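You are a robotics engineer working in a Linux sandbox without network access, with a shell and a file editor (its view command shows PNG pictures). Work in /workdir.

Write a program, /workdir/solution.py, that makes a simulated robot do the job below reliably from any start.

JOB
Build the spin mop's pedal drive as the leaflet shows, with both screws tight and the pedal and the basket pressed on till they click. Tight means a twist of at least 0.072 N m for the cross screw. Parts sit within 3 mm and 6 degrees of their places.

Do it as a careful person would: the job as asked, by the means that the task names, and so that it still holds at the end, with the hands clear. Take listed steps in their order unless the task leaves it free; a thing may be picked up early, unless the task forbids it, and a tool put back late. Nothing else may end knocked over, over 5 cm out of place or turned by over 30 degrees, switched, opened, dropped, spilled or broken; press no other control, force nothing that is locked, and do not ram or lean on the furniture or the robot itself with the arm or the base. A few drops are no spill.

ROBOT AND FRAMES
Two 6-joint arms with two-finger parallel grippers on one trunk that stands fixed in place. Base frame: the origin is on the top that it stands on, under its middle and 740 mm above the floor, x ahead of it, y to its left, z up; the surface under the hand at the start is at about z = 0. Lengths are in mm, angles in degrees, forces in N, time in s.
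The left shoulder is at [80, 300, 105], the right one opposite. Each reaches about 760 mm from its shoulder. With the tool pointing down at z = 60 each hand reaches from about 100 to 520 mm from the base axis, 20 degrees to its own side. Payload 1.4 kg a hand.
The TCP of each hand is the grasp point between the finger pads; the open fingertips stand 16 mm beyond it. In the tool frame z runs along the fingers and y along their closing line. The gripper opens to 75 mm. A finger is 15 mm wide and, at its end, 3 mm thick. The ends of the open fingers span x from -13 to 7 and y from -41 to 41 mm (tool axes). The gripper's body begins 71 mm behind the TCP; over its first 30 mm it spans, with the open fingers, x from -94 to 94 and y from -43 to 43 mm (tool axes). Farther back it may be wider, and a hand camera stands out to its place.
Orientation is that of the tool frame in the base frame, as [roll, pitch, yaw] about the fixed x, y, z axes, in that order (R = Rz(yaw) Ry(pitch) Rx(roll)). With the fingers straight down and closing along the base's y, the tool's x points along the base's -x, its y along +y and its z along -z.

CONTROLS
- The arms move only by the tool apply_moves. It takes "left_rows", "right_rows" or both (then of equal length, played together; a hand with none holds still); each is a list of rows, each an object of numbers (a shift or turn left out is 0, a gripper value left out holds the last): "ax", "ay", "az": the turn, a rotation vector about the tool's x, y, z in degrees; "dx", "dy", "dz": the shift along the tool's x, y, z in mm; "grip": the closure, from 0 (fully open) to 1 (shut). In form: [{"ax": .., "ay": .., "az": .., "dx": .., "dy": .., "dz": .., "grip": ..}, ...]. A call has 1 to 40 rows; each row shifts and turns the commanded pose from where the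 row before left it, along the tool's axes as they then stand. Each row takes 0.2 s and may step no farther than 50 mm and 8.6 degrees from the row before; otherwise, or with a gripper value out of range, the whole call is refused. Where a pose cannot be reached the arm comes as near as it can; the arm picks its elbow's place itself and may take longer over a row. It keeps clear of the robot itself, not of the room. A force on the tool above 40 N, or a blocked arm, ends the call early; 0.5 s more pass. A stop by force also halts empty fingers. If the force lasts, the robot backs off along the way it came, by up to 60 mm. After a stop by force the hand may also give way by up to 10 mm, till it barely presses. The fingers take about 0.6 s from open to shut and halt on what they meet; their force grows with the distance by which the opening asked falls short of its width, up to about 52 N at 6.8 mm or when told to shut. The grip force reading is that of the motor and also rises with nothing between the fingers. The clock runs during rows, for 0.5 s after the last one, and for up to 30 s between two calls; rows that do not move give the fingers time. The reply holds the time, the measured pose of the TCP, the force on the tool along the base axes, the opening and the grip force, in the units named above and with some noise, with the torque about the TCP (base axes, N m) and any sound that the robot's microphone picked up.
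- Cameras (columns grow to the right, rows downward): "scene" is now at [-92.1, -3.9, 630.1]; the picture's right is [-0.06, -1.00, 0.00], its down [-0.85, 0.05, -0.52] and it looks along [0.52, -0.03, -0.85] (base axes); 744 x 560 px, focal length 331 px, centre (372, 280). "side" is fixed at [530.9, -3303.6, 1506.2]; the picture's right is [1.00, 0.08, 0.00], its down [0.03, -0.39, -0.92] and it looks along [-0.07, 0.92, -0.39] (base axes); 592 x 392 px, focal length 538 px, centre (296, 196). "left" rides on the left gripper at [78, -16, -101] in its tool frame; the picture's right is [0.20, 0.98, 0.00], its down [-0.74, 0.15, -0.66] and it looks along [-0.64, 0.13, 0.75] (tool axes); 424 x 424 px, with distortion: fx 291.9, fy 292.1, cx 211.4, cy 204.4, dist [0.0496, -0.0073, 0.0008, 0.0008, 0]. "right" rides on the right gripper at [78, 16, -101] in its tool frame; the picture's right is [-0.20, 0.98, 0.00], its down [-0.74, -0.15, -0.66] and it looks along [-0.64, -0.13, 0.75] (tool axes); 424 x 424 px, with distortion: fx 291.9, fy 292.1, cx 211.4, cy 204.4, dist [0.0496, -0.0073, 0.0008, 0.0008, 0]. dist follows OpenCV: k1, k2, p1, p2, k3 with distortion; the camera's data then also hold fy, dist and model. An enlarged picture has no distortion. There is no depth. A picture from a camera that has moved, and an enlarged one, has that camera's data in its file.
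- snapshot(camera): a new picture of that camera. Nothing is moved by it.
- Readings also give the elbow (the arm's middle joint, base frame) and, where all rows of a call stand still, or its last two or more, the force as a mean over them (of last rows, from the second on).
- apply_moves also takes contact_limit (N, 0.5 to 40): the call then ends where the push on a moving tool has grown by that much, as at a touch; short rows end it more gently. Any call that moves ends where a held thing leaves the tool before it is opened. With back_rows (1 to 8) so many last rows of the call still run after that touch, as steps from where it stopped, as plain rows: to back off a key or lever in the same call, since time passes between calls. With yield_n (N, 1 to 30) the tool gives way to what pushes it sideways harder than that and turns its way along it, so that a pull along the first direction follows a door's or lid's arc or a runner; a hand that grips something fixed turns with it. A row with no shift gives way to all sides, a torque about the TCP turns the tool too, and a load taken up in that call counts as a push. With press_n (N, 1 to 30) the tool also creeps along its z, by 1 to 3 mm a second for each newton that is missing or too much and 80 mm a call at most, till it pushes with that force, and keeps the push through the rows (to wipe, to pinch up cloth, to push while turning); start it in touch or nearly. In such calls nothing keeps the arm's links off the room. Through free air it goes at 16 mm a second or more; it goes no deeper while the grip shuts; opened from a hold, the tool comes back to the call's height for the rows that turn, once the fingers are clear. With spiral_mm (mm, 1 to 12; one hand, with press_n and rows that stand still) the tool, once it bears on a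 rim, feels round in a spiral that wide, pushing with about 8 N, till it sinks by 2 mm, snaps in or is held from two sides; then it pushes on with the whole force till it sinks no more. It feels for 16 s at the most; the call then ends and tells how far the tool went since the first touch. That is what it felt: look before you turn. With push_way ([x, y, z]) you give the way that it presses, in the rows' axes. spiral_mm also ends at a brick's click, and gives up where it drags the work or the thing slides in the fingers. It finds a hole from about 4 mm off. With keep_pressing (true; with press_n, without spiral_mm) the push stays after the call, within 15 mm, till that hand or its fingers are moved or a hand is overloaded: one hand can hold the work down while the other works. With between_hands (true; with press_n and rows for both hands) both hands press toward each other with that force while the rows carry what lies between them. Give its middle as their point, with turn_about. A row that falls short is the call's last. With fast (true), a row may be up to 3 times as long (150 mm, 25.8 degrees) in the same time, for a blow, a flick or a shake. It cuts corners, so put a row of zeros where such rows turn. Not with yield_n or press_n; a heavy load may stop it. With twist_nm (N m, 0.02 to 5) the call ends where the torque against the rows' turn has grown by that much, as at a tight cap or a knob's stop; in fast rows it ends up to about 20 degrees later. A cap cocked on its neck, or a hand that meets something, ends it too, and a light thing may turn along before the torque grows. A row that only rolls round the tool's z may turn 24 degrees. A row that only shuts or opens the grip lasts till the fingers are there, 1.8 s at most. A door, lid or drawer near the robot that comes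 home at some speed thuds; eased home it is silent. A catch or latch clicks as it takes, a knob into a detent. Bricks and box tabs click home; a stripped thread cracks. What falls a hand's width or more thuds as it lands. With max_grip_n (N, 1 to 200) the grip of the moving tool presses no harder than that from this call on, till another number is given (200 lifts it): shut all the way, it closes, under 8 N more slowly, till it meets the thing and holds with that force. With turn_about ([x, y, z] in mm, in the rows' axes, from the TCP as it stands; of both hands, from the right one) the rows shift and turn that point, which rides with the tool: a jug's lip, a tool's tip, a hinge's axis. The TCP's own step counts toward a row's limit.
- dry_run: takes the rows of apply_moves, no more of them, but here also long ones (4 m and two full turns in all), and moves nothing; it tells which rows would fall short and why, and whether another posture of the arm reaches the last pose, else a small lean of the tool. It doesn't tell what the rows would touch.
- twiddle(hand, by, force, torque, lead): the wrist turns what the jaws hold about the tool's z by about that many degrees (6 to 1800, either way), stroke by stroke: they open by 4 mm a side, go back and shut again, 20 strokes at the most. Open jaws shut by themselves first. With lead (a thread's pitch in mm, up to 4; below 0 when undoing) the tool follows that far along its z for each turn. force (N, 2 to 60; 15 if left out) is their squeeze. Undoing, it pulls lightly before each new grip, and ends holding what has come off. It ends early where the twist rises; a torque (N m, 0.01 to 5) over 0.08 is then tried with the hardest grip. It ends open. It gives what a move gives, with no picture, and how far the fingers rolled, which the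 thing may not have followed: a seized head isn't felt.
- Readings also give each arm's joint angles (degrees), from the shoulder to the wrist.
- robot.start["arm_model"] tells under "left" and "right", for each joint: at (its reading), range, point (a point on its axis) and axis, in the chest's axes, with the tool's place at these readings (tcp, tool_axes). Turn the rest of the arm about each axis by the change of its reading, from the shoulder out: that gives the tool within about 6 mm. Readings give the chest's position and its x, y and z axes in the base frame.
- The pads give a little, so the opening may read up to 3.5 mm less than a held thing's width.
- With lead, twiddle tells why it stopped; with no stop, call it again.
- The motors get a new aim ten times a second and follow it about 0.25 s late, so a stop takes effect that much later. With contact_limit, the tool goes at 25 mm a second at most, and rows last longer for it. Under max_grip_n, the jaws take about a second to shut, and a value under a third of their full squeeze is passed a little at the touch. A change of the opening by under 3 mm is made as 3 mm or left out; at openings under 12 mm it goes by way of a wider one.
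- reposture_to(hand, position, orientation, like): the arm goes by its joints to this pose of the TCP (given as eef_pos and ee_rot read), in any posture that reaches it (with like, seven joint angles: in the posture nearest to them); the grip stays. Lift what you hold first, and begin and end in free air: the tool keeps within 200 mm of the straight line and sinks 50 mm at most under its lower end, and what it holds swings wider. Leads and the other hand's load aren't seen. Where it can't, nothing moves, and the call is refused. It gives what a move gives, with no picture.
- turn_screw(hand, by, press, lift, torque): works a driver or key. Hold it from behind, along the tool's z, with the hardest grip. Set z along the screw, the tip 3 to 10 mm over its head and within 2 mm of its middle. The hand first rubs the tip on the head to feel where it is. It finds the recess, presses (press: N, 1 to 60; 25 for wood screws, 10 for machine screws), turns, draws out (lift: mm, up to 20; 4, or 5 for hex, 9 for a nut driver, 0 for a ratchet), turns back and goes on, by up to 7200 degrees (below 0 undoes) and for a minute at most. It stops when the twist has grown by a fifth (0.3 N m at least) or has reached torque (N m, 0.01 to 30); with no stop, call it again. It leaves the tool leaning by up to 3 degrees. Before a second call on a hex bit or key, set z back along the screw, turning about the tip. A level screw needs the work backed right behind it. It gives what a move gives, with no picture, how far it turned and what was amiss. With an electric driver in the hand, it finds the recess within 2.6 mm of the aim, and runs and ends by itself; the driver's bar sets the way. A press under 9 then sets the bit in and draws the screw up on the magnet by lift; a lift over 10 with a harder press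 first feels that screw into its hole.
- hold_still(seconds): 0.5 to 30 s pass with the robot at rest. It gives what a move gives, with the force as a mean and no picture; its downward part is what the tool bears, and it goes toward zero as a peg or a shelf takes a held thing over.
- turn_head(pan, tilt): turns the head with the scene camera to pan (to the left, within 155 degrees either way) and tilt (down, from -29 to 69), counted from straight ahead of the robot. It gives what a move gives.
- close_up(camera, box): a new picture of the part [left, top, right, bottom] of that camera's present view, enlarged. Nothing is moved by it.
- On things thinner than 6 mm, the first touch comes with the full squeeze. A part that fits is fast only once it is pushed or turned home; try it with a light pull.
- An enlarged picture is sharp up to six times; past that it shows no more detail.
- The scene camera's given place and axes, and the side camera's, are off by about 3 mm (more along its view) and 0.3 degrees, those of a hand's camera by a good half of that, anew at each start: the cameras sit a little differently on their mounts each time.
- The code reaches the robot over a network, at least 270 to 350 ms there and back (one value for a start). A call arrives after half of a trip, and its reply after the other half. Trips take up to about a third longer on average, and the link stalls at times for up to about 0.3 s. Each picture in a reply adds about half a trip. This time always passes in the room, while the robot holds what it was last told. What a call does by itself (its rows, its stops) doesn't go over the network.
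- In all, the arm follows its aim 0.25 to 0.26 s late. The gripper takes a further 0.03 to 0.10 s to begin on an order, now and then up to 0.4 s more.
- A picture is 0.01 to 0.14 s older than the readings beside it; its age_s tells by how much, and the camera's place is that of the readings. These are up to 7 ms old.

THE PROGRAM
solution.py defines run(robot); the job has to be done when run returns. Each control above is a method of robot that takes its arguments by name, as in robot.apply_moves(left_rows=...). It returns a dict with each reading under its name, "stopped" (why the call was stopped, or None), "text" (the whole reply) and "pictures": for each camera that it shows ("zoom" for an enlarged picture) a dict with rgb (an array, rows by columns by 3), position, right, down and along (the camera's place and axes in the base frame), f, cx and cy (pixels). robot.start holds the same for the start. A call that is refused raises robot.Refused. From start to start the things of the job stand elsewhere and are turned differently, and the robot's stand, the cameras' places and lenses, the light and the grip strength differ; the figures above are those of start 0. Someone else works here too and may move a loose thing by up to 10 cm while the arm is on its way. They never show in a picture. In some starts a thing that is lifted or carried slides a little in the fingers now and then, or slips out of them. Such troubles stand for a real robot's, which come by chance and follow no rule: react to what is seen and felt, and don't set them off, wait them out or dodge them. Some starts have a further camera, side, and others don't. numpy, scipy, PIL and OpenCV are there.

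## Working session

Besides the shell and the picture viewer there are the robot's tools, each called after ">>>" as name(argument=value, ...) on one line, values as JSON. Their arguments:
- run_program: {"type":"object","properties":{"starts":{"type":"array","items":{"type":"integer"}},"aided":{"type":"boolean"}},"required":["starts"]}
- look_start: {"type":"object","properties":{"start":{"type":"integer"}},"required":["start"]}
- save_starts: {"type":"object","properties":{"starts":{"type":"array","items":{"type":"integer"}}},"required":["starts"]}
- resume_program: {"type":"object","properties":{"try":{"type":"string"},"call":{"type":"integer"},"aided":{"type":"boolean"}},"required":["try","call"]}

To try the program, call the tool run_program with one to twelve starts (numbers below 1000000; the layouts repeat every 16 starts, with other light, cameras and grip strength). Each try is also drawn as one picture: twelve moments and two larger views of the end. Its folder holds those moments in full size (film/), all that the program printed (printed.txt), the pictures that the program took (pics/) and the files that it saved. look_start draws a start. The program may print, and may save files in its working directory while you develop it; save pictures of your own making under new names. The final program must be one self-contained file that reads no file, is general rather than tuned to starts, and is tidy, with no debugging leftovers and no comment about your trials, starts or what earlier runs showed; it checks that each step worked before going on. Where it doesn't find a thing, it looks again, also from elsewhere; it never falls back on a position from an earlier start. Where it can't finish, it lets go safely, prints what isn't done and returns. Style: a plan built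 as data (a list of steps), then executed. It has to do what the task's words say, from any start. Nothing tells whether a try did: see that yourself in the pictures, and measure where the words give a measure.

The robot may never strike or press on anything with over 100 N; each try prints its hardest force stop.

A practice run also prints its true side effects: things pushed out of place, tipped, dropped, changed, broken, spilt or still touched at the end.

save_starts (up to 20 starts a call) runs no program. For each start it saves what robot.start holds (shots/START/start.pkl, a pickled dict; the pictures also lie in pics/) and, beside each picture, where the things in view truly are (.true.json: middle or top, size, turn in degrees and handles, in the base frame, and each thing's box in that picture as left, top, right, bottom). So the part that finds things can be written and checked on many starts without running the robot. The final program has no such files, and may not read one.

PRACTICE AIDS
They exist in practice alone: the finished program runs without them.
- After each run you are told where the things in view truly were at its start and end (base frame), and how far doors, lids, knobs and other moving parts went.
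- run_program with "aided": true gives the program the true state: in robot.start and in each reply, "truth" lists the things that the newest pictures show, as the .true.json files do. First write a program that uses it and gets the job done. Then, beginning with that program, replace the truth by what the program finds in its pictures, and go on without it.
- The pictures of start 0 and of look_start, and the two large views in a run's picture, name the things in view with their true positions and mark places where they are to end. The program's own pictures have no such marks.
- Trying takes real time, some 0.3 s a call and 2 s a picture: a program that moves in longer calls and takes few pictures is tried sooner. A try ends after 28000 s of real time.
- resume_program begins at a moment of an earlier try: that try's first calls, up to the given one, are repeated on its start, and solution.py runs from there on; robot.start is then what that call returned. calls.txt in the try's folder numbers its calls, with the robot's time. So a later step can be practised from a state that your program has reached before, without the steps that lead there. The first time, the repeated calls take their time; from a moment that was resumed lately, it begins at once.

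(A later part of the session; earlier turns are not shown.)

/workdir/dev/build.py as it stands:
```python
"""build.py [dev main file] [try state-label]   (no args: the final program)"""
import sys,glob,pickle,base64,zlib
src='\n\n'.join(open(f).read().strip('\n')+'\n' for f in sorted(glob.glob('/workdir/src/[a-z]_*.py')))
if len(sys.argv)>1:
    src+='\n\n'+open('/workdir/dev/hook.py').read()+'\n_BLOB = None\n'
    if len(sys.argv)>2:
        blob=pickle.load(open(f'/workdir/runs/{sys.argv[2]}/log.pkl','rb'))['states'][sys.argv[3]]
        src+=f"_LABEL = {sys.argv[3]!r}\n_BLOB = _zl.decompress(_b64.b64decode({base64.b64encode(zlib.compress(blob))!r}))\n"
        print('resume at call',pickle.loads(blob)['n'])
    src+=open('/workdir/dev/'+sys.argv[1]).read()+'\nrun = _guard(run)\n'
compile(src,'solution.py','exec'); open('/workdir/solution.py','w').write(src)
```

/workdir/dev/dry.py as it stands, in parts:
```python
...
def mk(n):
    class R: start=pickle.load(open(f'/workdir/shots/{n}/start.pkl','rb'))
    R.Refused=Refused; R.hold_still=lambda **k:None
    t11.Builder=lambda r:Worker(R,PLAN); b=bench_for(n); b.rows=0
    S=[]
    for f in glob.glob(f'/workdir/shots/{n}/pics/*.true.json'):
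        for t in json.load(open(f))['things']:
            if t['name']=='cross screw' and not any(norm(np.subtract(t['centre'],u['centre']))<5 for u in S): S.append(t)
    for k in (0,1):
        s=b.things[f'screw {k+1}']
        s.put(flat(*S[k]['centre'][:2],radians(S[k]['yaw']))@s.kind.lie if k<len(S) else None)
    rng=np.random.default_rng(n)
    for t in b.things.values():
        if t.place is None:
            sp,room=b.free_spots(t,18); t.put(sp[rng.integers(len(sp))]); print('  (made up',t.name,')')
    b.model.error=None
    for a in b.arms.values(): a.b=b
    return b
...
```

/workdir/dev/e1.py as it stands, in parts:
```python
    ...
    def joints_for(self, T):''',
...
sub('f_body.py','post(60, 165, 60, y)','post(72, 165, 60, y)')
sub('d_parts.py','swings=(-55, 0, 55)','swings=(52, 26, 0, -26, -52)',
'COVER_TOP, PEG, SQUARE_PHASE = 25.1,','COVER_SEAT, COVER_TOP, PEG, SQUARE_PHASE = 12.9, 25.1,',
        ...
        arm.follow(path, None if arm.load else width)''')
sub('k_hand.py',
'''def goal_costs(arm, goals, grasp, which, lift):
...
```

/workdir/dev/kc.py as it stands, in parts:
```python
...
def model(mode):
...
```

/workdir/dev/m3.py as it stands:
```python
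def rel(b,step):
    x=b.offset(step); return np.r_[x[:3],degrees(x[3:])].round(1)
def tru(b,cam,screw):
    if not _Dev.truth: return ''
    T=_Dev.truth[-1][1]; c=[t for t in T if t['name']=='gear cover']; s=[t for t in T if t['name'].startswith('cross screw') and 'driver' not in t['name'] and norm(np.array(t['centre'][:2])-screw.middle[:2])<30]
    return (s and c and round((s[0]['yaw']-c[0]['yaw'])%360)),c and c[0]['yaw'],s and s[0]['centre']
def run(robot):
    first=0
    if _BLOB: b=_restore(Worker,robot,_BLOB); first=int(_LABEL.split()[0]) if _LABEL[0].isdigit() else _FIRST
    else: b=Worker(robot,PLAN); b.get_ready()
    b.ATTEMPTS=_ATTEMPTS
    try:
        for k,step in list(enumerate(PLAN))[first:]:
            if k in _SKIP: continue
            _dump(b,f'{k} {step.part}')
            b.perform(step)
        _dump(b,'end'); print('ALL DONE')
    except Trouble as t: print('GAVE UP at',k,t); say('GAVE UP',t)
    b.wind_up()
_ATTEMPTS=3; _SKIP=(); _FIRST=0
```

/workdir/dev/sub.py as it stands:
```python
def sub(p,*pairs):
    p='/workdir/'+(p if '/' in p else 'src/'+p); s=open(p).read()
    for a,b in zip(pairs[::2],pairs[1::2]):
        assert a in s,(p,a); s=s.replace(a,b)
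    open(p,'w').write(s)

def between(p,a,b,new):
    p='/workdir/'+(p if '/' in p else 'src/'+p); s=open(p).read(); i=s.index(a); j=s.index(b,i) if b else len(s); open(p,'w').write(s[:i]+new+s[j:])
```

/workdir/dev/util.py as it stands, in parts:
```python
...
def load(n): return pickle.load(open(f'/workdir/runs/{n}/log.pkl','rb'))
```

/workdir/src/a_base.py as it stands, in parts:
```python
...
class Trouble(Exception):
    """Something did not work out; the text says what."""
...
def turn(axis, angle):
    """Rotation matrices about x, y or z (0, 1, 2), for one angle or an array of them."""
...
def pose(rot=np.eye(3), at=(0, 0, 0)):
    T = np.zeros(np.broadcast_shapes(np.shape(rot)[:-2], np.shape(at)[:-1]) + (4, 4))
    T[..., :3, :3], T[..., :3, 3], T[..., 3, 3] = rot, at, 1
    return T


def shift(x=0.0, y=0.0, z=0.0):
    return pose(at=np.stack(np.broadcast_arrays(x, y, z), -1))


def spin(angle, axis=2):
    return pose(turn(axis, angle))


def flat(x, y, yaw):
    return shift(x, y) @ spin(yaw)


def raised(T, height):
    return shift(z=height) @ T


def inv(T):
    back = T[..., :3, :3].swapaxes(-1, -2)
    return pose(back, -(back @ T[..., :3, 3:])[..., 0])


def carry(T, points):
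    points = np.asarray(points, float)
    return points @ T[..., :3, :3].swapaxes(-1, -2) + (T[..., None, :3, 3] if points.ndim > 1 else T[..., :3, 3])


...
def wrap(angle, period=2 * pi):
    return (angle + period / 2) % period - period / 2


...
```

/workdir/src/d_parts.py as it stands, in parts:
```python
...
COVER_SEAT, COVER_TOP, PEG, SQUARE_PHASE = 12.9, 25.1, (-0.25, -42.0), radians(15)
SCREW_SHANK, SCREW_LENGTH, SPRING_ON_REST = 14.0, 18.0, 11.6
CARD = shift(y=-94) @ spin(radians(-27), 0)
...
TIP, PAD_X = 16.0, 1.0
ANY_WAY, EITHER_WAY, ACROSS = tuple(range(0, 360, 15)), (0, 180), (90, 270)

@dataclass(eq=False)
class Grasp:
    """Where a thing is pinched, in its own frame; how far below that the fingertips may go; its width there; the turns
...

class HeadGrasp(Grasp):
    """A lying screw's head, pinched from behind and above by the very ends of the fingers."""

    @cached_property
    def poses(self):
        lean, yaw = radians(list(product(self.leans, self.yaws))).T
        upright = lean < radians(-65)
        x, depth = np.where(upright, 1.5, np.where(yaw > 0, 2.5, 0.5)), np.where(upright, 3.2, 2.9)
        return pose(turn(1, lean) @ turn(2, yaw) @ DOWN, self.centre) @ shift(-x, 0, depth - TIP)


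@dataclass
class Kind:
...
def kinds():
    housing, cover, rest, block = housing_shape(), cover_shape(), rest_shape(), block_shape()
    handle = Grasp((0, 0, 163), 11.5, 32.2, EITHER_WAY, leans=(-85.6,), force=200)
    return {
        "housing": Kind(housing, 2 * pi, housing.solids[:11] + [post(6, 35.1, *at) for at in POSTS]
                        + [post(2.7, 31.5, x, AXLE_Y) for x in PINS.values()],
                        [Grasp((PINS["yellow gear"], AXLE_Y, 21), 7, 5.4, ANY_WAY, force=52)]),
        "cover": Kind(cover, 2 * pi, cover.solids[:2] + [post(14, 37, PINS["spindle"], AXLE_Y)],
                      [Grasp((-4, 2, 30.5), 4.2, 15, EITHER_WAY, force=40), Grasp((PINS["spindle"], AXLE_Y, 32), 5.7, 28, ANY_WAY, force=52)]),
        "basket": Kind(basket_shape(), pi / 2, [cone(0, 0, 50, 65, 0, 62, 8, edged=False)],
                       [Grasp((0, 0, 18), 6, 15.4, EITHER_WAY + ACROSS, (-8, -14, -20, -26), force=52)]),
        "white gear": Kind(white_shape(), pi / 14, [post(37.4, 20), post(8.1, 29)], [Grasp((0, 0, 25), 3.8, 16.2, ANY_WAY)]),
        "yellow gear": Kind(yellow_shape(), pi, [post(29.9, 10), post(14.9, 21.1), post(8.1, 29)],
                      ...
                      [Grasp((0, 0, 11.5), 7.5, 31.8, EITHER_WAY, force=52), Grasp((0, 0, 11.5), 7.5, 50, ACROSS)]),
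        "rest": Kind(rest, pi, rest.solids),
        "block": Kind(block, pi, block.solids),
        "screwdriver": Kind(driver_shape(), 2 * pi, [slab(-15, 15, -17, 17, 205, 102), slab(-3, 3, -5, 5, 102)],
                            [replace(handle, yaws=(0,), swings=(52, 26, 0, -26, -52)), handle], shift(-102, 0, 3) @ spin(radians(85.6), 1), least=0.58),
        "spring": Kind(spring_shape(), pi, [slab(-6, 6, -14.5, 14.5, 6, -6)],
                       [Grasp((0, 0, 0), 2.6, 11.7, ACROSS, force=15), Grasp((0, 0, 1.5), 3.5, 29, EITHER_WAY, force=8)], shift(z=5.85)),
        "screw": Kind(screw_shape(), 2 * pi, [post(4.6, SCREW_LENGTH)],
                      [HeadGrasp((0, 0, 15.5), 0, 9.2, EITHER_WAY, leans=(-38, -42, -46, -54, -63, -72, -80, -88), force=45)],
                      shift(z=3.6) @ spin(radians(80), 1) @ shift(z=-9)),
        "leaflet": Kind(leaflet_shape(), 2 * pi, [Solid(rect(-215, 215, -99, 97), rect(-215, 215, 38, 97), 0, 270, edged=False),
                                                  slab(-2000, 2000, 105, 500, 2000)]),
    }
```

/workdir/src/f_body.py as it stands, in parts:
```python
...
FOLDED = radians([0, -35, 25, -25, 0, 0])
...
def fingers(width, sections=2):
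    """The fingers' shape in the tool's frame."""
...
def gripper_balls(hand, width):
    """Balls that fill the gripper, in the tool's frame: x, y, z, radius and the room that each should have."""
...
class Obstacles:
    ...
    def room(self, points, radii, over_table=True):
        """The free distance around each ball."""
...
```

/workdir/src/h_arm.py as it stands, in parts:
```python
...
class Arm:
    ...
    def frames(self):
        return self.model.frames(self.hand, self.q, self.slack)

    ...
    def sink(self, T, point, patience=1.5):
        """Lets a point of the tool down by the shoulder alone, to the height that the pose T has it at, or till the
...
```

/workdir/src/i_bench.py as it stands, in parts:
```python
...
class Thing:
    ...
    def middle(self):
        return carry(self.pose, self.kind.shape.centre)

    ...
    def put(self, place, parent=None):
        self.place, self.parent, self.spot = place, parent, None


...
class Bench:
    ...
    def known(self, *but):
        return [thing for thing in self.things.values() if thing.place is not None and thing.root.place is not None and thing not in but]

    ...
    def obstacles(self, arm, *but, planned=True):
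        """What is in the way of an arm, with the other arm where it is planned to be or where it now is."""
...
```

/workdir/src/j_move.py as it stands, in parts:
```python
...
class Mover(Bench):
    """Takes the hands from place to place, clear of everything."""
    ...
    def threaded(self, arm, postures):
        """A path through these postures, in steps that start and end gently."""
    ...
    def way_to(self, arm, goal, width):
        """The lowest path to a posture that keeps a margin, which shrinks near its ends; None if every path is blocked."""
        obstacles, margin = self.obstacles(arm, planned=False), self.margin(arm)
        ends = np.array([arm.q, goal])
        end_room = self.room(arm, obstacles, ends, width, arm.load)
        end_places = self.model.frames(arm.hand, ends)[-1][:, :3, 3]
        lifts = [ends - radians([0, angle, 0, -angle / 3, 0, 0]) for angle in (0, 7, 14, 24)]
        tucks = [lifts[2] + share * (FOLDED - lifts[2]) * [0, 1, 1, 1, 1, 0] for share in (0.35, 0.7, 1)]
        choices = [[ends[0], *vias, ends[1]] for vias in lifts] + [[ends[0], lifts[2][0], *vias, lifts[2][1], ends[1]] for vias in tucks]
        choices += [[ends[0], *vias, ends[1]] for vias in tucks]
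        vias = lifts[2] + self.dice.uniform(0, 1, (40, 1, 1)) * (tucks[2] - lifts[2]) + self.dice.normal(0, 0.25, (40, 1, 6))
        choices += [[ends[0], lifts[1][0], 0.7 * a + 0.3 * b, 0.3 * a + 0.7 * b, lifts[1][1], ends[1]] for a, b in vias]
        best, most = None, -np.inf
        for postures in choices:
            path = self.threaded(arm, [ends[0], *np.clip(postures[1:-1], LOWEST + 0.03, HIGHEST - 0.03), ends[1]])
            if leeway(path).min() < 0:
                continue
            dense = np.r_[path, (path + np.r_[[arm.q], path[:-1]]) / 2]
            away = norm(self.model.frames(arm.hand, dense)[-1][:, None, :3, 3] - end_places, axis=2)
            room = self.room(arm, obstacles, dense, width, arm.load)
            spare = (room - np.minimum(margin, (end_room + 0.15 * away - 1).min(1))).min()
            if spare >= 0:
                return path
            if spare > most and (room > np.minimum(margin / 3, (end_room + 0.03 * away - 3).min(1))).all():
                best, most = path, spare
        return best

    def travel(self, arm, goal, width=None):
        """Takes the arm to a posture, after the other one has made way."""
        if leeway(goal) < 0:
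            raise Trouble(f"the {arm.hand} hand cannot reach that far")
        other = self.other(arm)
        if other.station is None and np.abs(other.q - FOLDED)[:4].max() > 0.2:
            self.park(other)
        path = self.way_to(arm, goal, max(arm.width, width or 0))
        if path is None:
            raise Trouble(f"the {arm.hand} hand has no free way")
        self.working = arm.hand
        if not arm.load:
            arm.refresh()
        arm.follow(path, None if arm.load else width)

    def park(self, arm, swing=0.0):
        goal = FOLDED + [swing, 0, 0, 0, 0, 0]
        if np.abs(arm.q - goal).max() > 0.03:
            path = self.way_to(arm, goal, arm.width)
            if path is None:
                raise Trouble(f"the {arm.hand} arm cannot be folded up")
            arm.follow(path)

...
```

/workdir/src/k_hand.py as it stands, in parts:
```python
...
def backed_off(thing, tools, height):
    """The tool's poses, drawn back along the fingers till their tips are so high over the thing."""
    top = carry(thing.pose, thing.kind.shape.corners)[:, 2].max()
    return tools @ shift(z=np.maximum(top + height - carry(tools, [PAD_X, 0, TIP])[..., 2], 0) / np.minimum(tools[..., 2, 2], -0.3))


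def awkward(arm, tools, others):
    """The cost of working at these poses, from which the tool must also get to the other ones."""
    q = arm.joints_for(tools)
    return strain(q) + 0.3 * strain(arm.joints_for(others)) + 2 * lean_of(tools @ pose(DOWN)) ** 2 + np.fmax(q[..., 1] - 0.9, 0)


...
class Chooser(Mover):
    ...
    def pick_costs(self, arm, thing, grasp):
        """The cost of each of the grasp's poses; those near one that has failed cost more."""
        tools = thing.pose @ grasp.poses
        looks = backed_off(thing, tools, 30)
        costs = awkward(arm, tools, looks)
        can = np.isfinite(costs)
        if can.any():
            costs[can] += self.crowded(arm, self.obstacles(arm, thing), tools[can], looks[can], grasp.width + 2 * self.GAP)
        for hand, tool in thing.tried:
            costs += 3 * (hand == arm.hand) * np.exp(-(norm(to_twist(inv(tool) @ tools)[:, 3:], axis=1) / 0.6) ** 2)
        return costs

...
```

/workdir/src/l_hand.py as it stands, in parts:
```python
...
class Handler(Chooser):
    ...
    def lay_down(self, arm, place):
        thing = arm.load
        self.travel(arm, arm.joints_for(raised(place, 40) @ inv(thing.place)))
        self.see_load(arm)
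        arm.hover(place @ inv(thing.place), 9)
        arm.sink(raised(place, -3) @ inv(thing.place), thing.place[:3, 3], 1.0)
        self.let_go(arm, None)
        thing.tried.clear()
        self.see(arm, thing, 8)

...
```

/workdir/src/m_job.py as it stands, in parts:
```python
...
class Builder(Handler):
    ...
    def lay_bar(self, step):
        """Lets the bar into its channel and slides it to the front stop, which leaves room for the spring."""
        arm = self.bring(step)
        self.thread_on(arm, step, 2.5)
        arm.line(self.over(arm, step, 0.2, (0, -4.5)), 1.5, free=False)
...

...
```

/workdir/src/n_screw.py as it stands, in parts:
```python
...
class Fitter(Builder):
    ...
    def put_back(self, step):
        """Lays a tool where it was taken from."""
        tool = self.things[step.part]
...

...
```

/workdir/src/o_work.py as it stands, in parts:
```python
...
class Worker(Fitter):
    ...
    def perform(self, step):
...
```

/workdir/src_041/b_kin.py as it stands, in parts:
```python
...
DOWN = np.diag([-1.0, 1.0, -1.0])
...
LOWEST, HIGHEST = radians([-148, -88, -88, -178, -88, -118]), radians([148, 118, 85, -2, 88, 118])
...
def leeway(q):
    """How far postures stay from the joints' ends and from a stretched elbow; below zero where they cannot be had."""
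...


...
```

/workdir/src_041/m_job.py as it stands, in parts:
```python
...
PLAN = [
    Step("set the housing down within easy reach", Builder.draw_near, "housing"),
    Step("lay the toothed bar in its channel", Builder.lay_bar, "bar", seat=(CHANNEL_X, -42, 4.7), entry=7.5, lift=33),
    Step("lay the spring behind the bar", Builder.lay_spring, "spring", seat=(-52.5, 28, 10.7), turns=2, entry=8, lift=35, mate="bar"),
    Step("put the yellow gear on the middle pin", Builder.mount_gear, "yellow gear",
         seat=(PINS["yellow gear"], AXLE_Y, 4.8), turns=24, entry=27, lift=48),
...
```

```bash
cd /workdir/dev; python - <<'EOF'
from sub import *
sub('dev/dry.py',"        if t.place is None:\n","        if t.place is None and t.name=='leaflet': t.put(flat(800,0,-pi/2))\n        if t.place is None:\n")
EOF
cat > t40.py <<'EOF'
from dry import *
for n in (3,5):
    b=mk(n)
    for a in b.arms.values(): b.park(a)
    for st in PLAN[:7]: b.perform(st)
    for s in ('screw 1','screw 2'):
        t=b.things[s]; g=t.kind.grasps[0]; print(n,s,t.middle,degrees(np.arctan2(t.pose[1,2],t.pose[0,2])),sorted((round(norm(o.middle-t.middle)),o.name) for o in b.known(t))[:3])
        for a in b.arms.values():
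            tools=t.pose@g.poses; print('  ',awkward(a,tools,backed_off(t,tools,30)).round(0),'\n  ',b.pick_costs(a,t,g).round(0))
b=mk(4)
for a in b.arms.values(): b.park(a)
b.perform(PLAN[0])
try: b.lay_bar(PLAN[1])
except Trouble as e:
    traceback.print_exc(limit=-3)
    for a in b.arms.values(): print(a.hand,degrees(a.q),a.pose[:3,3],a.load and a.load.name,b.room(a,b.obstacles(a,planned=False),np.array([a.q,FOLDED]),a.width,a.load))
print({t.name:t.middle.round().tolist() for t in b.known()})
EOF
python t40.py 2>&1 | cut -c1-600
```

```text
Traceback (most recent call last):
  File "/workdir/src/l_hand.py", line 84, in reach_for
    self.travel(arm, arm.joints_for(backed_off(thing, thing.pose @ hold.tool, 30)), width)
    ~~~~~~~~~~~^^^^^^^^^^^^^^^^^^^^^^^^^^^^^^^^^^^^^^^^^^^^^^^^^^^^^^^^^^^^^^^^^^^^^^^^^^^
  File "/workdir/src/j_move.py", line 74, in travel
    self.park(other)
    ~~~~~~~~~^^^^^^^
  File "/workdir/src/j_move.py", line 88, in park
    raise Trouble(f"the {arm.hand} arm cannot be folded up")
lib.Trouble: the right arm cannot be folded up
3 screw 1 [  73.  -166.     3.6] -58.00000000000001 [(93, 'pedal'), (138, 'spindle'), (163, 'screwdriver')]
   [inf inf inf inf inf inf inf inf inf inf inf inf inf inf  1. inf] 
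   [inf inf inf inf inf inf inf inf inf inf inf inf inf inf inf inf]
   [ 4. 15.  5. 15.  6. 15.  9. 12. 12.  8. 12.  4. inf  2. inf  1.] 
   [inf inf inf inf inf inf inf inf inf inf inf inf inf inf inf inf]
3 screw 2 [ 441.  -287.     3.6] 13.0 [(149, 'basket'), (212, 'block'), (230, 'screwdriver')]
   [inf inf inf inf inf inf inf inf inf inf inf inf inf inf inf inf] 
   [inf inf inf inf inf inf inf inf inf inf inf inf inf inf inf inf]
   [inf inf inf inf inf inf inf inf inf inf inf inf  1. inf  1. inf] 
   [inf inf inf inf inf inf inf inf inf inf inf inf  2. inf  2. inf]
  (made up screw 2 )
5 screw 1 [ 556.  -143.     3.6] 24.000000000000004 [(111, 'pedal'), (179, 'spindle'), (203, 'housing')]
   [inf inf inf inf inf inf inf inf inf inf inf inf inf inf inf inf] 
   [inf inf inf inf inf inf inf inf inf inf inf inf inf inf inf inf]
   [inf inf inf inf inf inf inf inf inf inf inf inf inf inf inf inf] 
   [inf inf inf inf inf inf inf inf inf inf inf inf inf inf inf inf]
5 screw 2 [380.  300.    3.6] 0.0 [(208, 'rest'), (275, 'leaflet'), (288, 'spring')]
   [inf inf inf inf inf inf inf inf inf inf  1. inf  1. inf  0. inf] 
   [inf inf inf inf inf inf inf inf inf inf  3. inf  2. inf  2. inf]
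   [inf inf inf inf inf inf inf inf inf inf inf inf inf inf inf inf] 
   [inf inf inf inf inf inf inf inf inf inf inf inf inf inf inf inf]
  (made up screw 1 )
  (made up screw 2 )
left [ -0. -35.  25. -25.  -0.   0.] [261.22 300.   200.81] None [21.75 21.75]
right [ 47.13  33.46 -18.55 -20.22   6.25  56.92] [356.87  -7.49  75.67] None [24.15  7.72]
{'leaflet': [667.0, -224.0, 132.0], 'housing': [320.0, -3.0, 18.0], 'cover': [719.0, -23.0, 18.0], 'basket': [164.0, -140.0, 31.0], 'white gear': [533.0, 252.0, 20.0], 'yellow gear': [181.0, -13.0, 14.0], 'spindle': [290.0, -49.0, 32.0], 'bar': [372.0, 206.0, 9.0], 'pedal': [333.0, -190.0, 13.0], 'screwdriver': [487.0, 118.0, 11.0], 'block': [167.0, 62.0, 6.0], 'rest': [594.0, -113.0, 4.0], 'spring': [594.0, -113.0, 12.0], 'screw 1': [360.0, -240.0, 4.0], 'screw 2': [440.0, 340.0, 4.0]}
```

```bash
cd /workdir/dev; python - <<'EOF'
from sub import *
between('d_parts.py','class HeadGrasp','@dataclass\nclass Kind','''class HeadGrasp(Grasp):
    """A lying screw's head, pinched by the very ends of the fingers. Its tilts are about the screw's axis."""

    @cached_property
    def poses(self):
        lean, yaw, tilt = radians(list(product(self.leans, self.yaws, self.tilts))).T
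        slant = np.clip((degrees(lean) + 80) / 20, -1, 1)
        return (pose(turn(2, tilt) @ turn(1, lean) @ turn(2, yaw) @ DOWN, self.centre)
                @ shift(slant * cos(yaw) - 1.5, 0, 3.2 - 0.3 * np.abs(slant) - 6 * np.abs(tilt) - TIP))


''')
sub('d_parts.py','''                      [HeadGrasp((0, 0, 15.5), 0, 9.2, EITHER_WAY, leans=(-38, -42, -46, -54, -63, -72, -80, -88), force=45)],
''','''                      [head, replace(head, tilts=(0, 8, -8, 15, -15), leans=(-40, -50, -60, -70, -80, -90, -100, -110, -120))],
''','''    return {
        "housing"''','''    head = HeadGrasp((0, 0, 15.5), 0, 9.2, EITHER_WAY, (0,), (-38, -42, -46, -54, -63, -72, -80), force=45)
    return {
        "housing"''')
EOF
cat > t40.py <<'EOF'
from dry import *
b=mk(3)
for a in b.arms.values(): b.park(a)
t=b.things['screw 1']; g=t.kind.grasps[1]; a=b.arms['right']; ob=b.obstacles(a,t)
tools=t.pose@g.poses; c=awkward(a,tools,backed_off(t,tools,30)); ks=np.flatnonzero(c<10); P=list(product(g.leans,g.yaws,g.tilts))
for k in ks[::3]:
    balls=gripper_balls('right',19); r=ob.room(carry(tools[k],balls[:,:3]),balls[:,3]+balls[:,4]); j=r.argmin()
    print(P[k],round(c[k],1),b.room(a,ob,a.joints_for(tools[k])[None],19),r[j].round(1),balls[j],carry(tools[k],balls[j,:3]).round())
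print({t.name:t.middle.round().tolist() for t in b.known()})
EOF
python t40.py 2>&1 | cut -c1-600
```

```text
(-40, 0, 0) 4.1 [-48.37] -48.3 [-52. -36. -85.  17.   8.] [ 101. -278.   46.]
(-40, 0, 15) 6.0 [-56.74] -56.7 [-26. -36. -85.  17.   8.] [  83. -269.   53.]
(-40, 180, -15) 6.7 [-22.13] -22.1 [  78.   16. -101.   20.    8.] [ 137. -289.   48.]
(-50, 0, -15) 3.4 [-38.38] -38.3 [-78. -36. -85.  17.   8.] [ 114. -285.   60.]
(-60, 0, -8) 6.7 [-41.06] -41.0 [-78. -36. -85.  17.   8.] [ 108. -277.   75.]
(-60, 180, -8) 5.7 [-21.83] -21.8 [  78.   16. -101.   20.    8.] [ 129. -269.   89.]
(-70, 0, -15) 4.4 [-31.76] -31.7 [-78. -36. -85.  17.   8.] [ 111. -260.   96.]
(-70, 180, -8) 2.9 [-21.65] -21.6 [  78.   16. -101.   20.    8.] [ 123. -254.  106.]
(-80, 0, -15) 7.5 [-25.32] -25.2 [-78. -36. -85.  17.   8.] [ 107. -245.  110.]
(-80, 180, -8) 1.2 [-17.99] -18.0 [  78.   16. -101.   20.    8.] [ 115. -237.  121.]
(-90, 180, 0) 0.7 [-18.74] -17.7 [  78.   16. -101.   20.    8.] [  93. -227.  130.]
(-90, 180, 15) 1.3 [-42.25] -42.2 [  78.   16. -101.   20.    8.] [  68. -244.  124.]
(-100, 180, 8) 1.0 [-56.82] -19.2 [  78.   16. -101.   20.    8.] [  66. -218.  136.]
(-100, 180, -15) 1.3 [-13.85] -2.7 [ -2.51 -11.04  14.4    1.54   2.27] [  84. -164.    1.]
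(-110, 180, -8) 1.6 [-55.22] -29.5 [ -44.    0. -165.   42.   15.] [ 27. -52. 136.]
(-120, 180, 0) 2.4 [-88.73] -49.1 [ -44.    0. -165.   42.   15.] [ -2. -45. 113.]
(-120, 180, 15) 2.5 [-74.46] -36.4 [ -44.    0. -165.   42.   15.] [-32. -64. 109.]
{'leaflet': [615.0, 101.0, 132.0], 'housing': [374.0, -93.0, 18.0], 'cover': [424.0, 239.0, 18.0], 'basket': [441.0, -433.0, 31.0], 'white gear': [200.0, 168.0, 20.0], 'yellow gear': [500.0, -215.0, 14.0], 'spindle': [507.0, -321.0, 32.0], 'bar': [350.0, 52.0, 9.0], 'pedal': [157.0, -206.0, 13.0], 'screwdriver': [235.0, -185.0, 11.0], 'block': [242.0, -360.0, 6.0], 'rest': [454.0, 72.0, 4.0], 'spring': [454.0, 72.0, 12.0], 'screw 1': [73.0, -166.0, 4.0], 'screw 2': [441.0, -287.0, 4.0]}
```

View /workdir/shots/3/pics/000_scene.png

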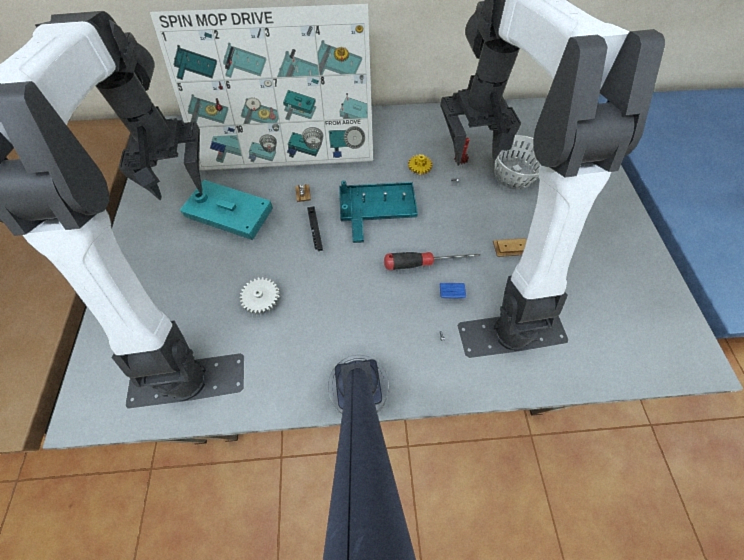

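```bash
cd /workdir/dev; python - <<'EOF'
from sub import *
between('d_parts.py','class HeadGrasp','@dataclass\nclass Kind','''class HeadGrasp(Grasp):
    """A lying screw's head, pinched by the very ends of the fingers. Its tilts are to the sides."""

    @cached_property
    def poses(self):
        lean, yaw, tilt = radians(list(product(self.leans, self.yaws, self.tilts))).T
        skew, slant = wrap(yaw, pi), np.clip((lean + SCREW_LYING) / 0.35, -1, 1)
        turned = turn(1, -SCREW_LYING) @ turn(2, skew) @ turn(0, tilt) @ turn(1, lean + SCREW_LYING) @ turn(2, yaw - skew) @ DOWN
        return pose(turned, self.centre) @ shift(slant * cos(yaw) - 1.5, 0, 3.2 - 0.3 * np.abs(slant) - 6 * np.abs(tilt) - TIP)


''')
sub('d_parts.py','''[head, replace(head, tilts=(0, 8, -8, 15, -15), leans=(-40, -50, -60, -70, -80, -90, -100, -110, -120))],''',
'''[head, replace(head, yaws=(0, 25, -25, 180, 205, 155), tilts=(0, 12, -12), leans=tuple(range(-120, -39, 10)))],''',
'spin(radians(80), 1) @ shift(z=-9)','spin(SCREW_LYING, 1) @ shift(z=-9)',
'SCREW_SHANK, SCREW_LENGTH, SPRING_ON_REST = 14.0, 18.0, 11.6','SCREW_SHANK, SCREW_LENGTH, SCREW_LYING, SPRING_ON_REST = 14.0, 18.0, radians(80), 11.6')
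sub('k_hand.py','''        costs = awkward(arm, tools, looks)
        can =''','''        costs = awkward(arm, tools, looks) + 4 * np.abs(grasp.poses[:, 2, 1]) + 8 * np.abs(tools[:, 2, 1])
        can =''','''"""The cost of each of the grasp's poses; those near one that has failed cost more."""''','''"""The cost of each of the grasp's poses; those that are askew or near one that has failed cost more."""''')
EOF
cat > t40.py <<'EOF'
from dry import *
b=mk(4)
for a in b.arms.values(): b.park(a)
b.perform(PLAN[0]); a=b.arms['right']; ob=b.obstacles(a,planned=False)
print(b.things['leaflet'].pose)
for via in ([],[a.q-radians([0,24,0,-8,0,0])],[np.r_[a.q[0],FOLDED[1:]]]):
    p=b.threaded(a,[a.q,*via,FOLDED]); print(b.room(a,ob,p,a.width).round())
EOF
python t40.py 2>&1 | cut -c1-600
(timeout 550 python dry.py 1 3 5 8 9 10 > d1.txt 2>&1 &) ; timeout 550 python dry.py 11 12 13 14 15 6 > d2.txt 2>&1; sleep 10; cat d1.txt d2.txt | uniq | cut -c1-250
```

```text
  (made up screw 1 )
  (made up screw 2 )
[[  -1.      0.03    0.    668.  ]
 [  -0.03   -1.      0.   -250.  ]
 [   0.      0.      1.      0.  ]
 [   0.      0.      0.      1.  ]]
[26. 29. 34. 39. 43. 46. 37. 25. 15.  8.  3. -0. -1.  0.  4.  8. 11.  8.]
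[26. 31. 36. 43. 47. 44. 33. 23. 14.  7.  1. -4. -6. -8. -7. -5. -2.  3.  8. 11.  8.]
[ 27.  33.  38.  46.  40.  14. -11. -36. -60. -79. -72. -58. -43. -28. -11.   1.  10.   8.]
  (made up screw 2 )
1 rows 7239 cpu [2, 0, 0, 0, 0, 0, 1, 2, 0, 0, 0, 1, 0, 0, 1, 1]
   stay inf best [68.09 70.56 71.2 ] [360.  170.9] 180.0 [2.2 3.5 1.  1.6 1.  2.9 7.3 5.7 9.6 9.2 5.8 6.  8.5 2.4]
   bar 5 | spring 7 | yellow 1 | spindl 2 | white  1 | cover 3 | screw  15/16 | screw  8 | screwd 6 | screwd 4 | screwd 2 | pedal inf/9 | pedal 2 | basket inf/7 | basket 2
3 rows 7346 cpu [2, 0, 0, 0, 0, 0, 0, 2, 1, 0, 0, 1, 1, 0, 0, 0]
   stay inf best [68.22 68.55 70.52] [165.2    5.45] -120.00000000000001 [2.5 3.3 1.3 1.2 1.2 1.8 9.2 7.2 8.9 8.9 7.2 7.1 5.3 1.3]
   bar 5 | spring 7 | yellow 1 | spindl 2 | white  1 | cover 2 | screw  inf/20 | screw  8 | screw  inf/16 | screw  8 | screwd 9 | screwd 6 | screwd 1 | pedal 5 | basket 2
  (made up screw 2 )
5 rows 7345 cpu [2, 0, 0, 0, 0, 0, 0, 2, 1, 0, 0, 1, 1, 0, 1, 0]
   stay inf best [73.52 73.85 73.86] [380.  -10.9] 0.0 [ 1.6  3.3  1.4  1.4  1.1  4.3  9.2  6.3  9.1  9.1  8.9 10.6  3.4  2.1]
   bar 4 | spring 7 | yellow 1 | spindl 2 | white  1 | cover 4 | screw  inf/17 | screw  8 | screw  inf/15 | screw  8 | screwd 9 | screwd 10/12 | screwd 1 | pedal 4 | basket 3
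  (made up screw 1 )
  (made up screw 2 )
8 rows 7123 cpu [1, 0, 0, 0, 0, 0, 1, 2, 2, 0, 0, 1, 1, 0, 0, 0]
   stay 71.73845727428292 best [71.74 76.36 77.44] [371.96  16.52] -87.0 [1.6 3.4 1.8 1.3 1.4 9.  8.5 9.1 9.4 9.  8.4 8.5 1.8 1.5]
   bar 4 | spring 7 | yellow 2 | spindl 1 | white  2 | cover inf/7 | cover 2 | screw  12/16 | screw  inf/15 | screw  8 | screwd 8 | screwd 7 | screwd 1 | pedal 2 | basket 2
  (made up screw 2 )
9 rows 7401 cpu [2, 0, 0, 0, 0, 0, 1, 1, 2, 0, 0, 2, 1, 1, 1, 0]
   stay inf best [77.19 77.4  77.95] [394.55 -74.8 ] -30.00000000000003 [ 4.5  4.1  1.1  1.3  1.4  3.1  6.5  7.   9.6  9.  10.2 11.6  4.2  2.2]
   bar 7 | spring 7 | yellow 1 | spindl 2 | white  2 | cover 3 | screw  inf/16 | screw  8 | screw  9/16 | screwd 10/12 | screwd 12/11 | screwd 6 | screwd inf/9 | screwd 2 | pedal 5 | basket 3
  (made up screw 1 )
  (made up screw 2 )
10 rows 6684 cpu [1, 0, 1, 0, 1, 0, 0, 2, 0, 0, 0, 1, 0, 0, 0, 0]
   stay inf best [73.24 74.25 75.24] [394.55 -34.8 ] -30.00000000000003 [ 3.3  4.1  1.1  1.8  1.3  2.8  7.3  6.2  9.3  9.1  8.7 10.1  2.   1.7]
   bar 6 | spring 7 | yellow 1 | spindl 2 | white  1 | cover 3 | screw  9/16 | screw  8 | screwd 9 | screwd 9 | screwd 1 | pedal 2 | basket 3
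  (made up screw 1 )
  (made up screw 2 )
11 rows 7460 cpu [2, 0, 0, 0, 0, 0, 0, 1, 2, 0, 0, 1, 1, 0, 0, 1]
   stay 81.64183791335901 best [73.69 73.77 74.45] [ 325.2  -114.55] -120.00000000000001 [1.6 3.4 1.7 1.  1.  5.2 9.2 9.2 9.5 9.2 7.6 8.1 2.5 1.3]
   bar 4 | spring 7 | yellow 2 | spindl 1 | white  1 | cover 5 | screw  inf/18 | screw  8 | screw  17/16 | screw  8 | screwd 8 | screwd 6 | screwd 1 | pedal 3 | basket 2
  (made up screw 1 )
  (made up screw 2 )
12 rows 7169 cpu [2, 0, 0, 0, 0, 0, 0, 2, 1, 0, 0, 1, 0, 0, 0, 0]
   stay 77.83567557616415 best [70.69 71.41 71.75] [310.9 100. ] 90.0 [ 1.6  3.3  1.1  2.2  1.1  1.5  9.2  5.9  9.   9.3 11.3 10.   2.1  2.2]
   bar 4 | spring 6 | yellow 1 | spindl 2 | white  1 | cover 2 | screw  16/20 | screw  inf/15 | screw  8 | screwd 11/12 | screwd 9 | screwd 1 | pedal 2 | basket 4
  (made up screw 1 )
  (made up screw 2 )
13 rows 6965 cpu [1, 0, 0, 0, 0, 0, 0, 1, 2, 0, 0, 2, 1, 0, 0, 0]
   stay inf best [71.47 72.3  72.43] [380.  -50.9] 0.0 [ 1.7  3.3  1.1  1.3  1.2  3.5  7.3  6.2  9.2  9.   9.8 11.5  1.9  1.6]
   bar 4 | spring 7 | yellow 1 | spindl 2 | white  1 | cover 4 | screw  inf/16 | screw  8 | screw  16/16 | screwd 10/12 | screwd 11/12 | screwd 1 | pedal 2 | basket 3
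  (made up screw 2 )
Trying to lay the toothed bar in its channel: the left hand has no free way.
14 rows 7125 cpu [2, 0, 0, 0, 0, 0, 0, 0, 0, 0, 0, 1, 0, 1, 0, 0]
   stay 72.26123394582049 best [69.37 69.51 69.7 ] [385.2   54.55] -60.00000000000005 [ 2.5  3.1  1.1  1.5  1.1  2.9  5.3  5.3  9.1  9.  12.  11.5  1.8  1.5]
   bar 5 | bar 4 | spring 7 | yellow 1 | spindl 2 | white  1 | cover 3 | screw  7 | screw  7 | screwd inf/13 | screwd 6 | screwd 5 | screwd inf/9 | screwd 2 | pedal 2 | basket 2
  (made up screw 1 )
  (made up screw 2 )
15 rows 7740 cpu [2, 0, 0, 0, 0, 0, 0, 2, 1, 0, 0, 2, 1, 1, 0, 0]
   stay inf best [73.03 73.06 73.12] [230.9  20. ] 90.0 [ 1.9  3.5  1.1  1.4  2.5  1.5  9.2  6.4  8.9  9.  11.7 11.7  1.6  1.5]
   bar 4 | spring 7 | yellow 1 | spindl 2 | white  3 | cover 2 | screw  inf/17 | screw  8 | screw  12/15 | screwd inf/12 | screwd 6 | screwd 4 | screwd inf/9 | screwd 2 | pedal 2 | basket 2
  (made up screw 2 )
Trying to put the screwdriver back: the screwdriver is not seen in its place.
6 rows 7749 cpu [3, 0, 0, 0, 0, 0, 1, 2, 0, 0, 0, 1, 1, 0, 1, 0]
   stay 73.91746902258501 best [73.92 74.3  74.43] [ 379.07 -222.39] -111.0 [2.1 3.7 2.  1.6 1.2 8.9 9.2 6.  9.4 9.  6.6 7.4 8.6 1.3]
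   bar 4 | spring 7 | yellow 2 | spindl 2 | white  1 | cover inf/7 | cover 2 | screw  19/15 | screw  8 | screw  8 | screwd 7 | screwd 5 | screwd 2 | screwd 2 | pedal inf/9 | pedal 2 | basket 2
```

View /workdir/shots/4/pics/000_scene.png

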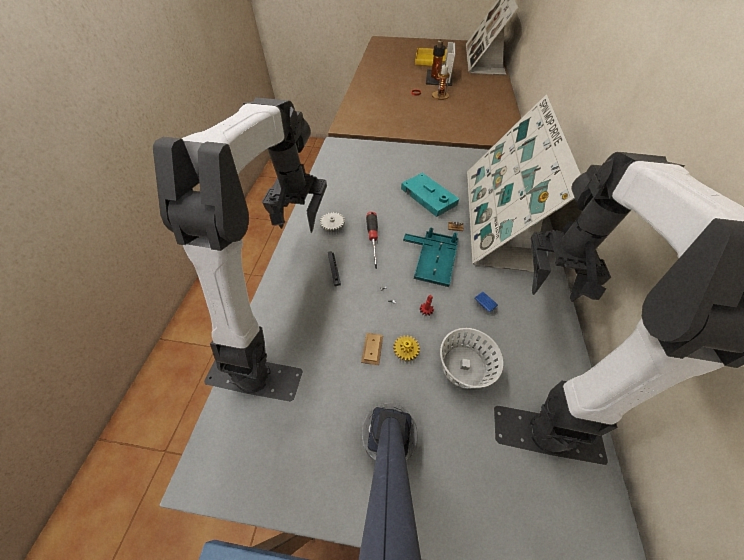

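```bash
cd /workdir/dev; python - <<'EOF'
from sub import *
sub('j_move.py','''        best, most = None, -np.inf
''','''        vias = ends[0] + self.dice.uniform(-0.1, 1.1, (80, 6)) * (ends[1] - ends[0]) - self.dice.uniform(0, 0.3, (80, 6)) * [0, 1, 1, 0, 0, 0]
        choices += [[ends[0], lifts[1][0], via, lifts[1][1], ends[1]] for via in vias]
        best, most = None, -np.inf
''','''            if path is None:
                raise Trouble(f"the {arm.hand} arm cannot be folded up")''','''            if path is None or swing and self.room(arm, self.obstacles(arm, planned=False), goal, arm.width, arm.load) < 10:
                raise Trouble(f"the {arm.hand} arm cannot be folded up")''')
EOF
cat > t40.py <<'EOF'
from dry import *
b=mk(6)
for a in b.arms.values(): b.park(a)
for st in PLAN[:13]: b.perform(st)
d=b.things['screwdriver']; b.put_back(PLAN[13]); print(d.pose,d.home,d.middle)
EOF
python t40.py 2>&1 | cut -c1-600
(timeout 550 python dry.py 4 > d1.txt 2>&1 &) ; timeout 550 python dry.py 14 > d2.txt 2>&1; sleep 10; cat d1.txt d2.txt | uniq | cut -c1-250
```

```text
  (made up screw 2 )
[[  -0.02   -0.96   -0.27  187.62]
 [   0.07   -0.27    0.96 -321.04]
 [  -1.      0.      0.08    3.  ]
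 [   0.      0.      0.      1.  ]] [[  -0.02   -0.96   -0.27  204.12]
 [   0.07   -0.28    0.96 -283.05]
 [  -1.      0.      0.08    3.  ]
 [   0.      0.      0.      1.  ]] [ 159.88 -222.84   10.85]
  (made up screw 2 )
Trying to lay the toothed bar in its channel: the left hand has no free way.
14 rows 7185 cpu [2, 1, 0, 0, 0, 0, 0, 0, 0, 0, 0, 2, 0, 2, 1, 0]
   stay 72.26123394582049 best [69.51 69.7  69.71] [405.2   54.55] -60.00000000000005 [ 2.6  3.1  1.2  1.5  1.2  3.2  5.4  5.3  9.2  9.  11.8 11.7  1.8  1.6]
   bar 6 | bar 4 | spring 7 | yellow 1 | spindl 2 | white  1 | cover 3 | screw  7 | screw  7 | screwd inf/13 | screwd 6 | screwd 4 | screwd inf/9 | screwd 2 | pedal 2 | basket 2
```

```bash
cd /workdir/dev; cat d1.txt | uniq | cut -c1-250; python - <<'EOF'
from sub import *
sub('l_hand.py','arm.sink(raised(place, -3) @ inv(thing.place), thing.place[:3, 3], 1.0)','arm.sink(raised(place, -4) @ inv(thing.place), np.zeros(3), 1.0)')
EOF
cat > t40.py <<'EOF'
from dry import *
b=mk(14)
for a in b.arms.values(): b.park(a)
b.perform(PLAN[0])
w=Mover.way_to
def wt(s,a,goal,width):
    p=w(s,a,goal,width)
    if p is None:
        ob=s.obstacles(a,planned=False); print(degrees(a.q),degrees(goal),s.room(a,ob,s.threaded(a,[a.q,goal]),width,a.load).round(),s.things['leaflet'].pose)
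    return p
Mover.way_to=wt
b.perform(PLAN[1])
EOF
python t40.py 2>&1 | cut -c1-600
```

```text
  (made up screw 1 )
  (made up screw 2 )
Trying to put the cover on: the right arm cannot be folded up.
Trying to stand screw 2 in its hole: the right hand has no free way.
GAVE UP stand screw 2 in its hole 6 attempts have failed
4 rows 3036 cpu [8, 0, 1, 0, 0, 0, 3, 2]
   stay inf best [90.34 91.79 92.14] [345.2   14.55] -60.00000000000005 [ 1.9  8.7  1.1  1.2  1.3  8.7  9.1  9.1  9.   9.  11.6 11.5  1.8  1.5]
   bar 4 | spring 9/inf | yellow 1 | spindl 1 | white  1 | cover inf/10 | cover 2 | cover 5 | screw  inf/20 | screw  8 | screw  inf/16 | screw  8 | screw  8 | screw  8 | screw  8 | screw  8 | screw  8
  (made up screw 2 )
[ -5.26   2.4   35.39 -22.72   4.3  -15.96] [-28.04  31.83  -6.87 -16.41 -13.22  56.72] [10. 22. 28. 20. 18. 21.  7.  3.  7. 10.] [[  0.   1.   0. 569.]
 [ -1.   0.   0. 382.]
 [  0.   0.   1.   0.]
 [  0.   0.   0.   1.]]
Trying to lay the toothed bar in its channel: the left hand has no free way.
```

View /workdir/shots/14/pics/000_scene.png

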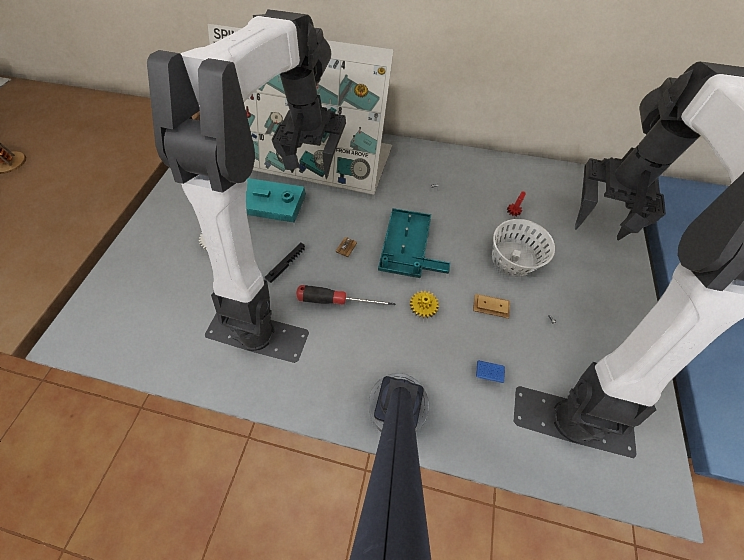

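```bash
cd /workdir/dev; python - <<'EOF'
from sub import *
between('j_move.py','    def way_to','    def travel','''    def way_to(self, arm, goal, width):
        """A low path to a posture that keeps a margin, which shrinks near its ends; None if every path is blocked.
        If none of the usual paths will do, the best of them is bent at random for as long as that helps."""
        obstacles, margin, unsafe = self.obstacles(arm, planned=False), self.margin(arm), 1e4
        ends = np.array([arm.q, goal])
        end_room = self.room(arm, obstacles, ends, width, arm.load)
        end_places = self.model.frames(arm.hand, ends)[-1][:, :3, 3]

        def judged(vias):
            vias = np.clip(vias, LOWEST + 0.03, HIGHEST - 0.03)
            path = self.threaded(arm, [ends[0], *vias, ends[1]])
            dense = np.r_[path, (path + np.r_[[arm.q], path[:-1]]) / 2]
            away = norm(self.model.frames(arm.hand, dense)[-1][:, None, :3, 3] - end_places, axis=2)
            room = self.room(arm, obstacles, dense, width, arm.load)
            lack = np.maximum(np.minimum(margin, (end_room + 0.15 * away - 1).min(1)) - room, 0)
            safe = leeway(path).min() >= 0 and (room > np.minimum(margin / 3, (end_room + 0.03 * away - 3).min(1))).all()
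            return norm(lack) + unsafe * (not safe), path, vias

        lifts = [ends - radians([0, angle, 0, -angle / 3, 0, 0]) for angle in (0, 7, 14, 24)]
        tucks = [lifts[2] + share * (FOLDED - lifts[2]) * [0, 1, 1, 1, 1, 0] for share in (0.35, 0.7, 1)]
        usual = lifts[1:] + [[lifts[2][0], *vias, lifts[2][1]] for vias in tucks] + tucks
        best = judged(lifts[0])
        for k in range(600):
            if best[0] == 0 or best[0] < unsafe and k > 120:
                break
            bend = self.dice.normal(0, self.dice.uniform(0.02, 0.3), 6) * (self.dice.random((len(best[2]), 1)) < 0.6)
            best = min(best, judged(usual[k] if k < len(usual) else best[2] + bend), key=lambda way: way[0])
        return best[1] if best[0] < unsafe else None

''')
EOF
(timeout 550 python dry.py 4 0 1 2 3 5 6 7 > d1.txt 2>&1 &) ; timeout 550 python dry.py 14 8 9 10 11 12 13 15 > d2.txt 2>&1; sleep 15; cat d1.txt d2.txt | uniq | grep -v "made up\|stay\|bar"| cut -c1-250
```

```text
14 rows 7237 cpu [2, 0, 0, 0, 0, 0, 0, 0, 0, 0, 0, 2, 0, 1, 0, 0]
8 rows 7178 cpu [1, 0, 0, 1, 0, 0, 1, 3, 1, 0, 0, 1, 1, 0, 0, 0]
9 rows 7602 cpu [2, 1, 1, 0, 0, 0, 2, 1, 2, 0, 0, 2, 1, 1, 1, 1]
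10 rows 6816 cpu [1, 0, 1, 0, 1, 0, 0, 2, 0, 0, 0, 1, 0, 0, 0, 0]
11 rows 7401 cpu [2, 0, 1, 1, 0, 0, 0, 1, 2, 1, 0, 1, 1, 0, 0, 0]
12 rows 7218 cpu [2, 0, 0, 0, 0, 0, 0, 2, 1, 0, 0, 1, 0, 0, 0, 0]
13 rows 6963 cpu [1, 0, 0, 0, 0, 0, 0, 1, 2, 0, 0, 1, 1, 0, 0, 0]
15 rows 7746 cpu [2, 0, 0, 0, 0, 0, 0, 1, 1, 0, 0, 1, 1, 1, 0, 0]
```

```bash
cd /workdir/dev; sleep 20; cat d1.txt | uniq | grep -v "made up\|stay\|bar"| cut -c1-250; cd ..; python dev/build.py m3.py
```

```text
4 rows 8555 cpu [10, 0, 1, 0, 0, 0, 4, 2, 2, 1, 0, 2, 1, 2, 1, 1]
0 rows 6724 cpu [1, 0, 0, 0, 0, 0, 0, 0, 0, 0, 0, 0, 0, 0, 0, 0]
1 rows 7351 cpu [2, 0, 0, 0, 0, 0, 1, 2, 0, 0, 0, 1, 0, 0, 2, 1]
2 rows 7233 cpu [2, 0, 1, 1, 0, 0, 2, 2, 0, 0, 0, 1, 1, 0, 1, 0]
3 rows 7460 cpu [2, 0, 0, 0, 0, 0, 0, 1, 1, 0, 0, 1, 1, 0, 0, 0]
5 rows 7071 cpu [2, 0, 0, 0, 0, 0, 0, 2, 1, 0, 0, 1, 1, 0, 1, 1]
6 rows 7601 cpu [3, 0, 0, 0, 0, 0, 1, 1, 0, 0, 0, 1, 1, 0, 1, 0]
7 rows 7197 cpu [3, 0, 0, 0, 0, 0, 0, 0, 2, 0, 0, 1, 1, 0, 1, 0]
```

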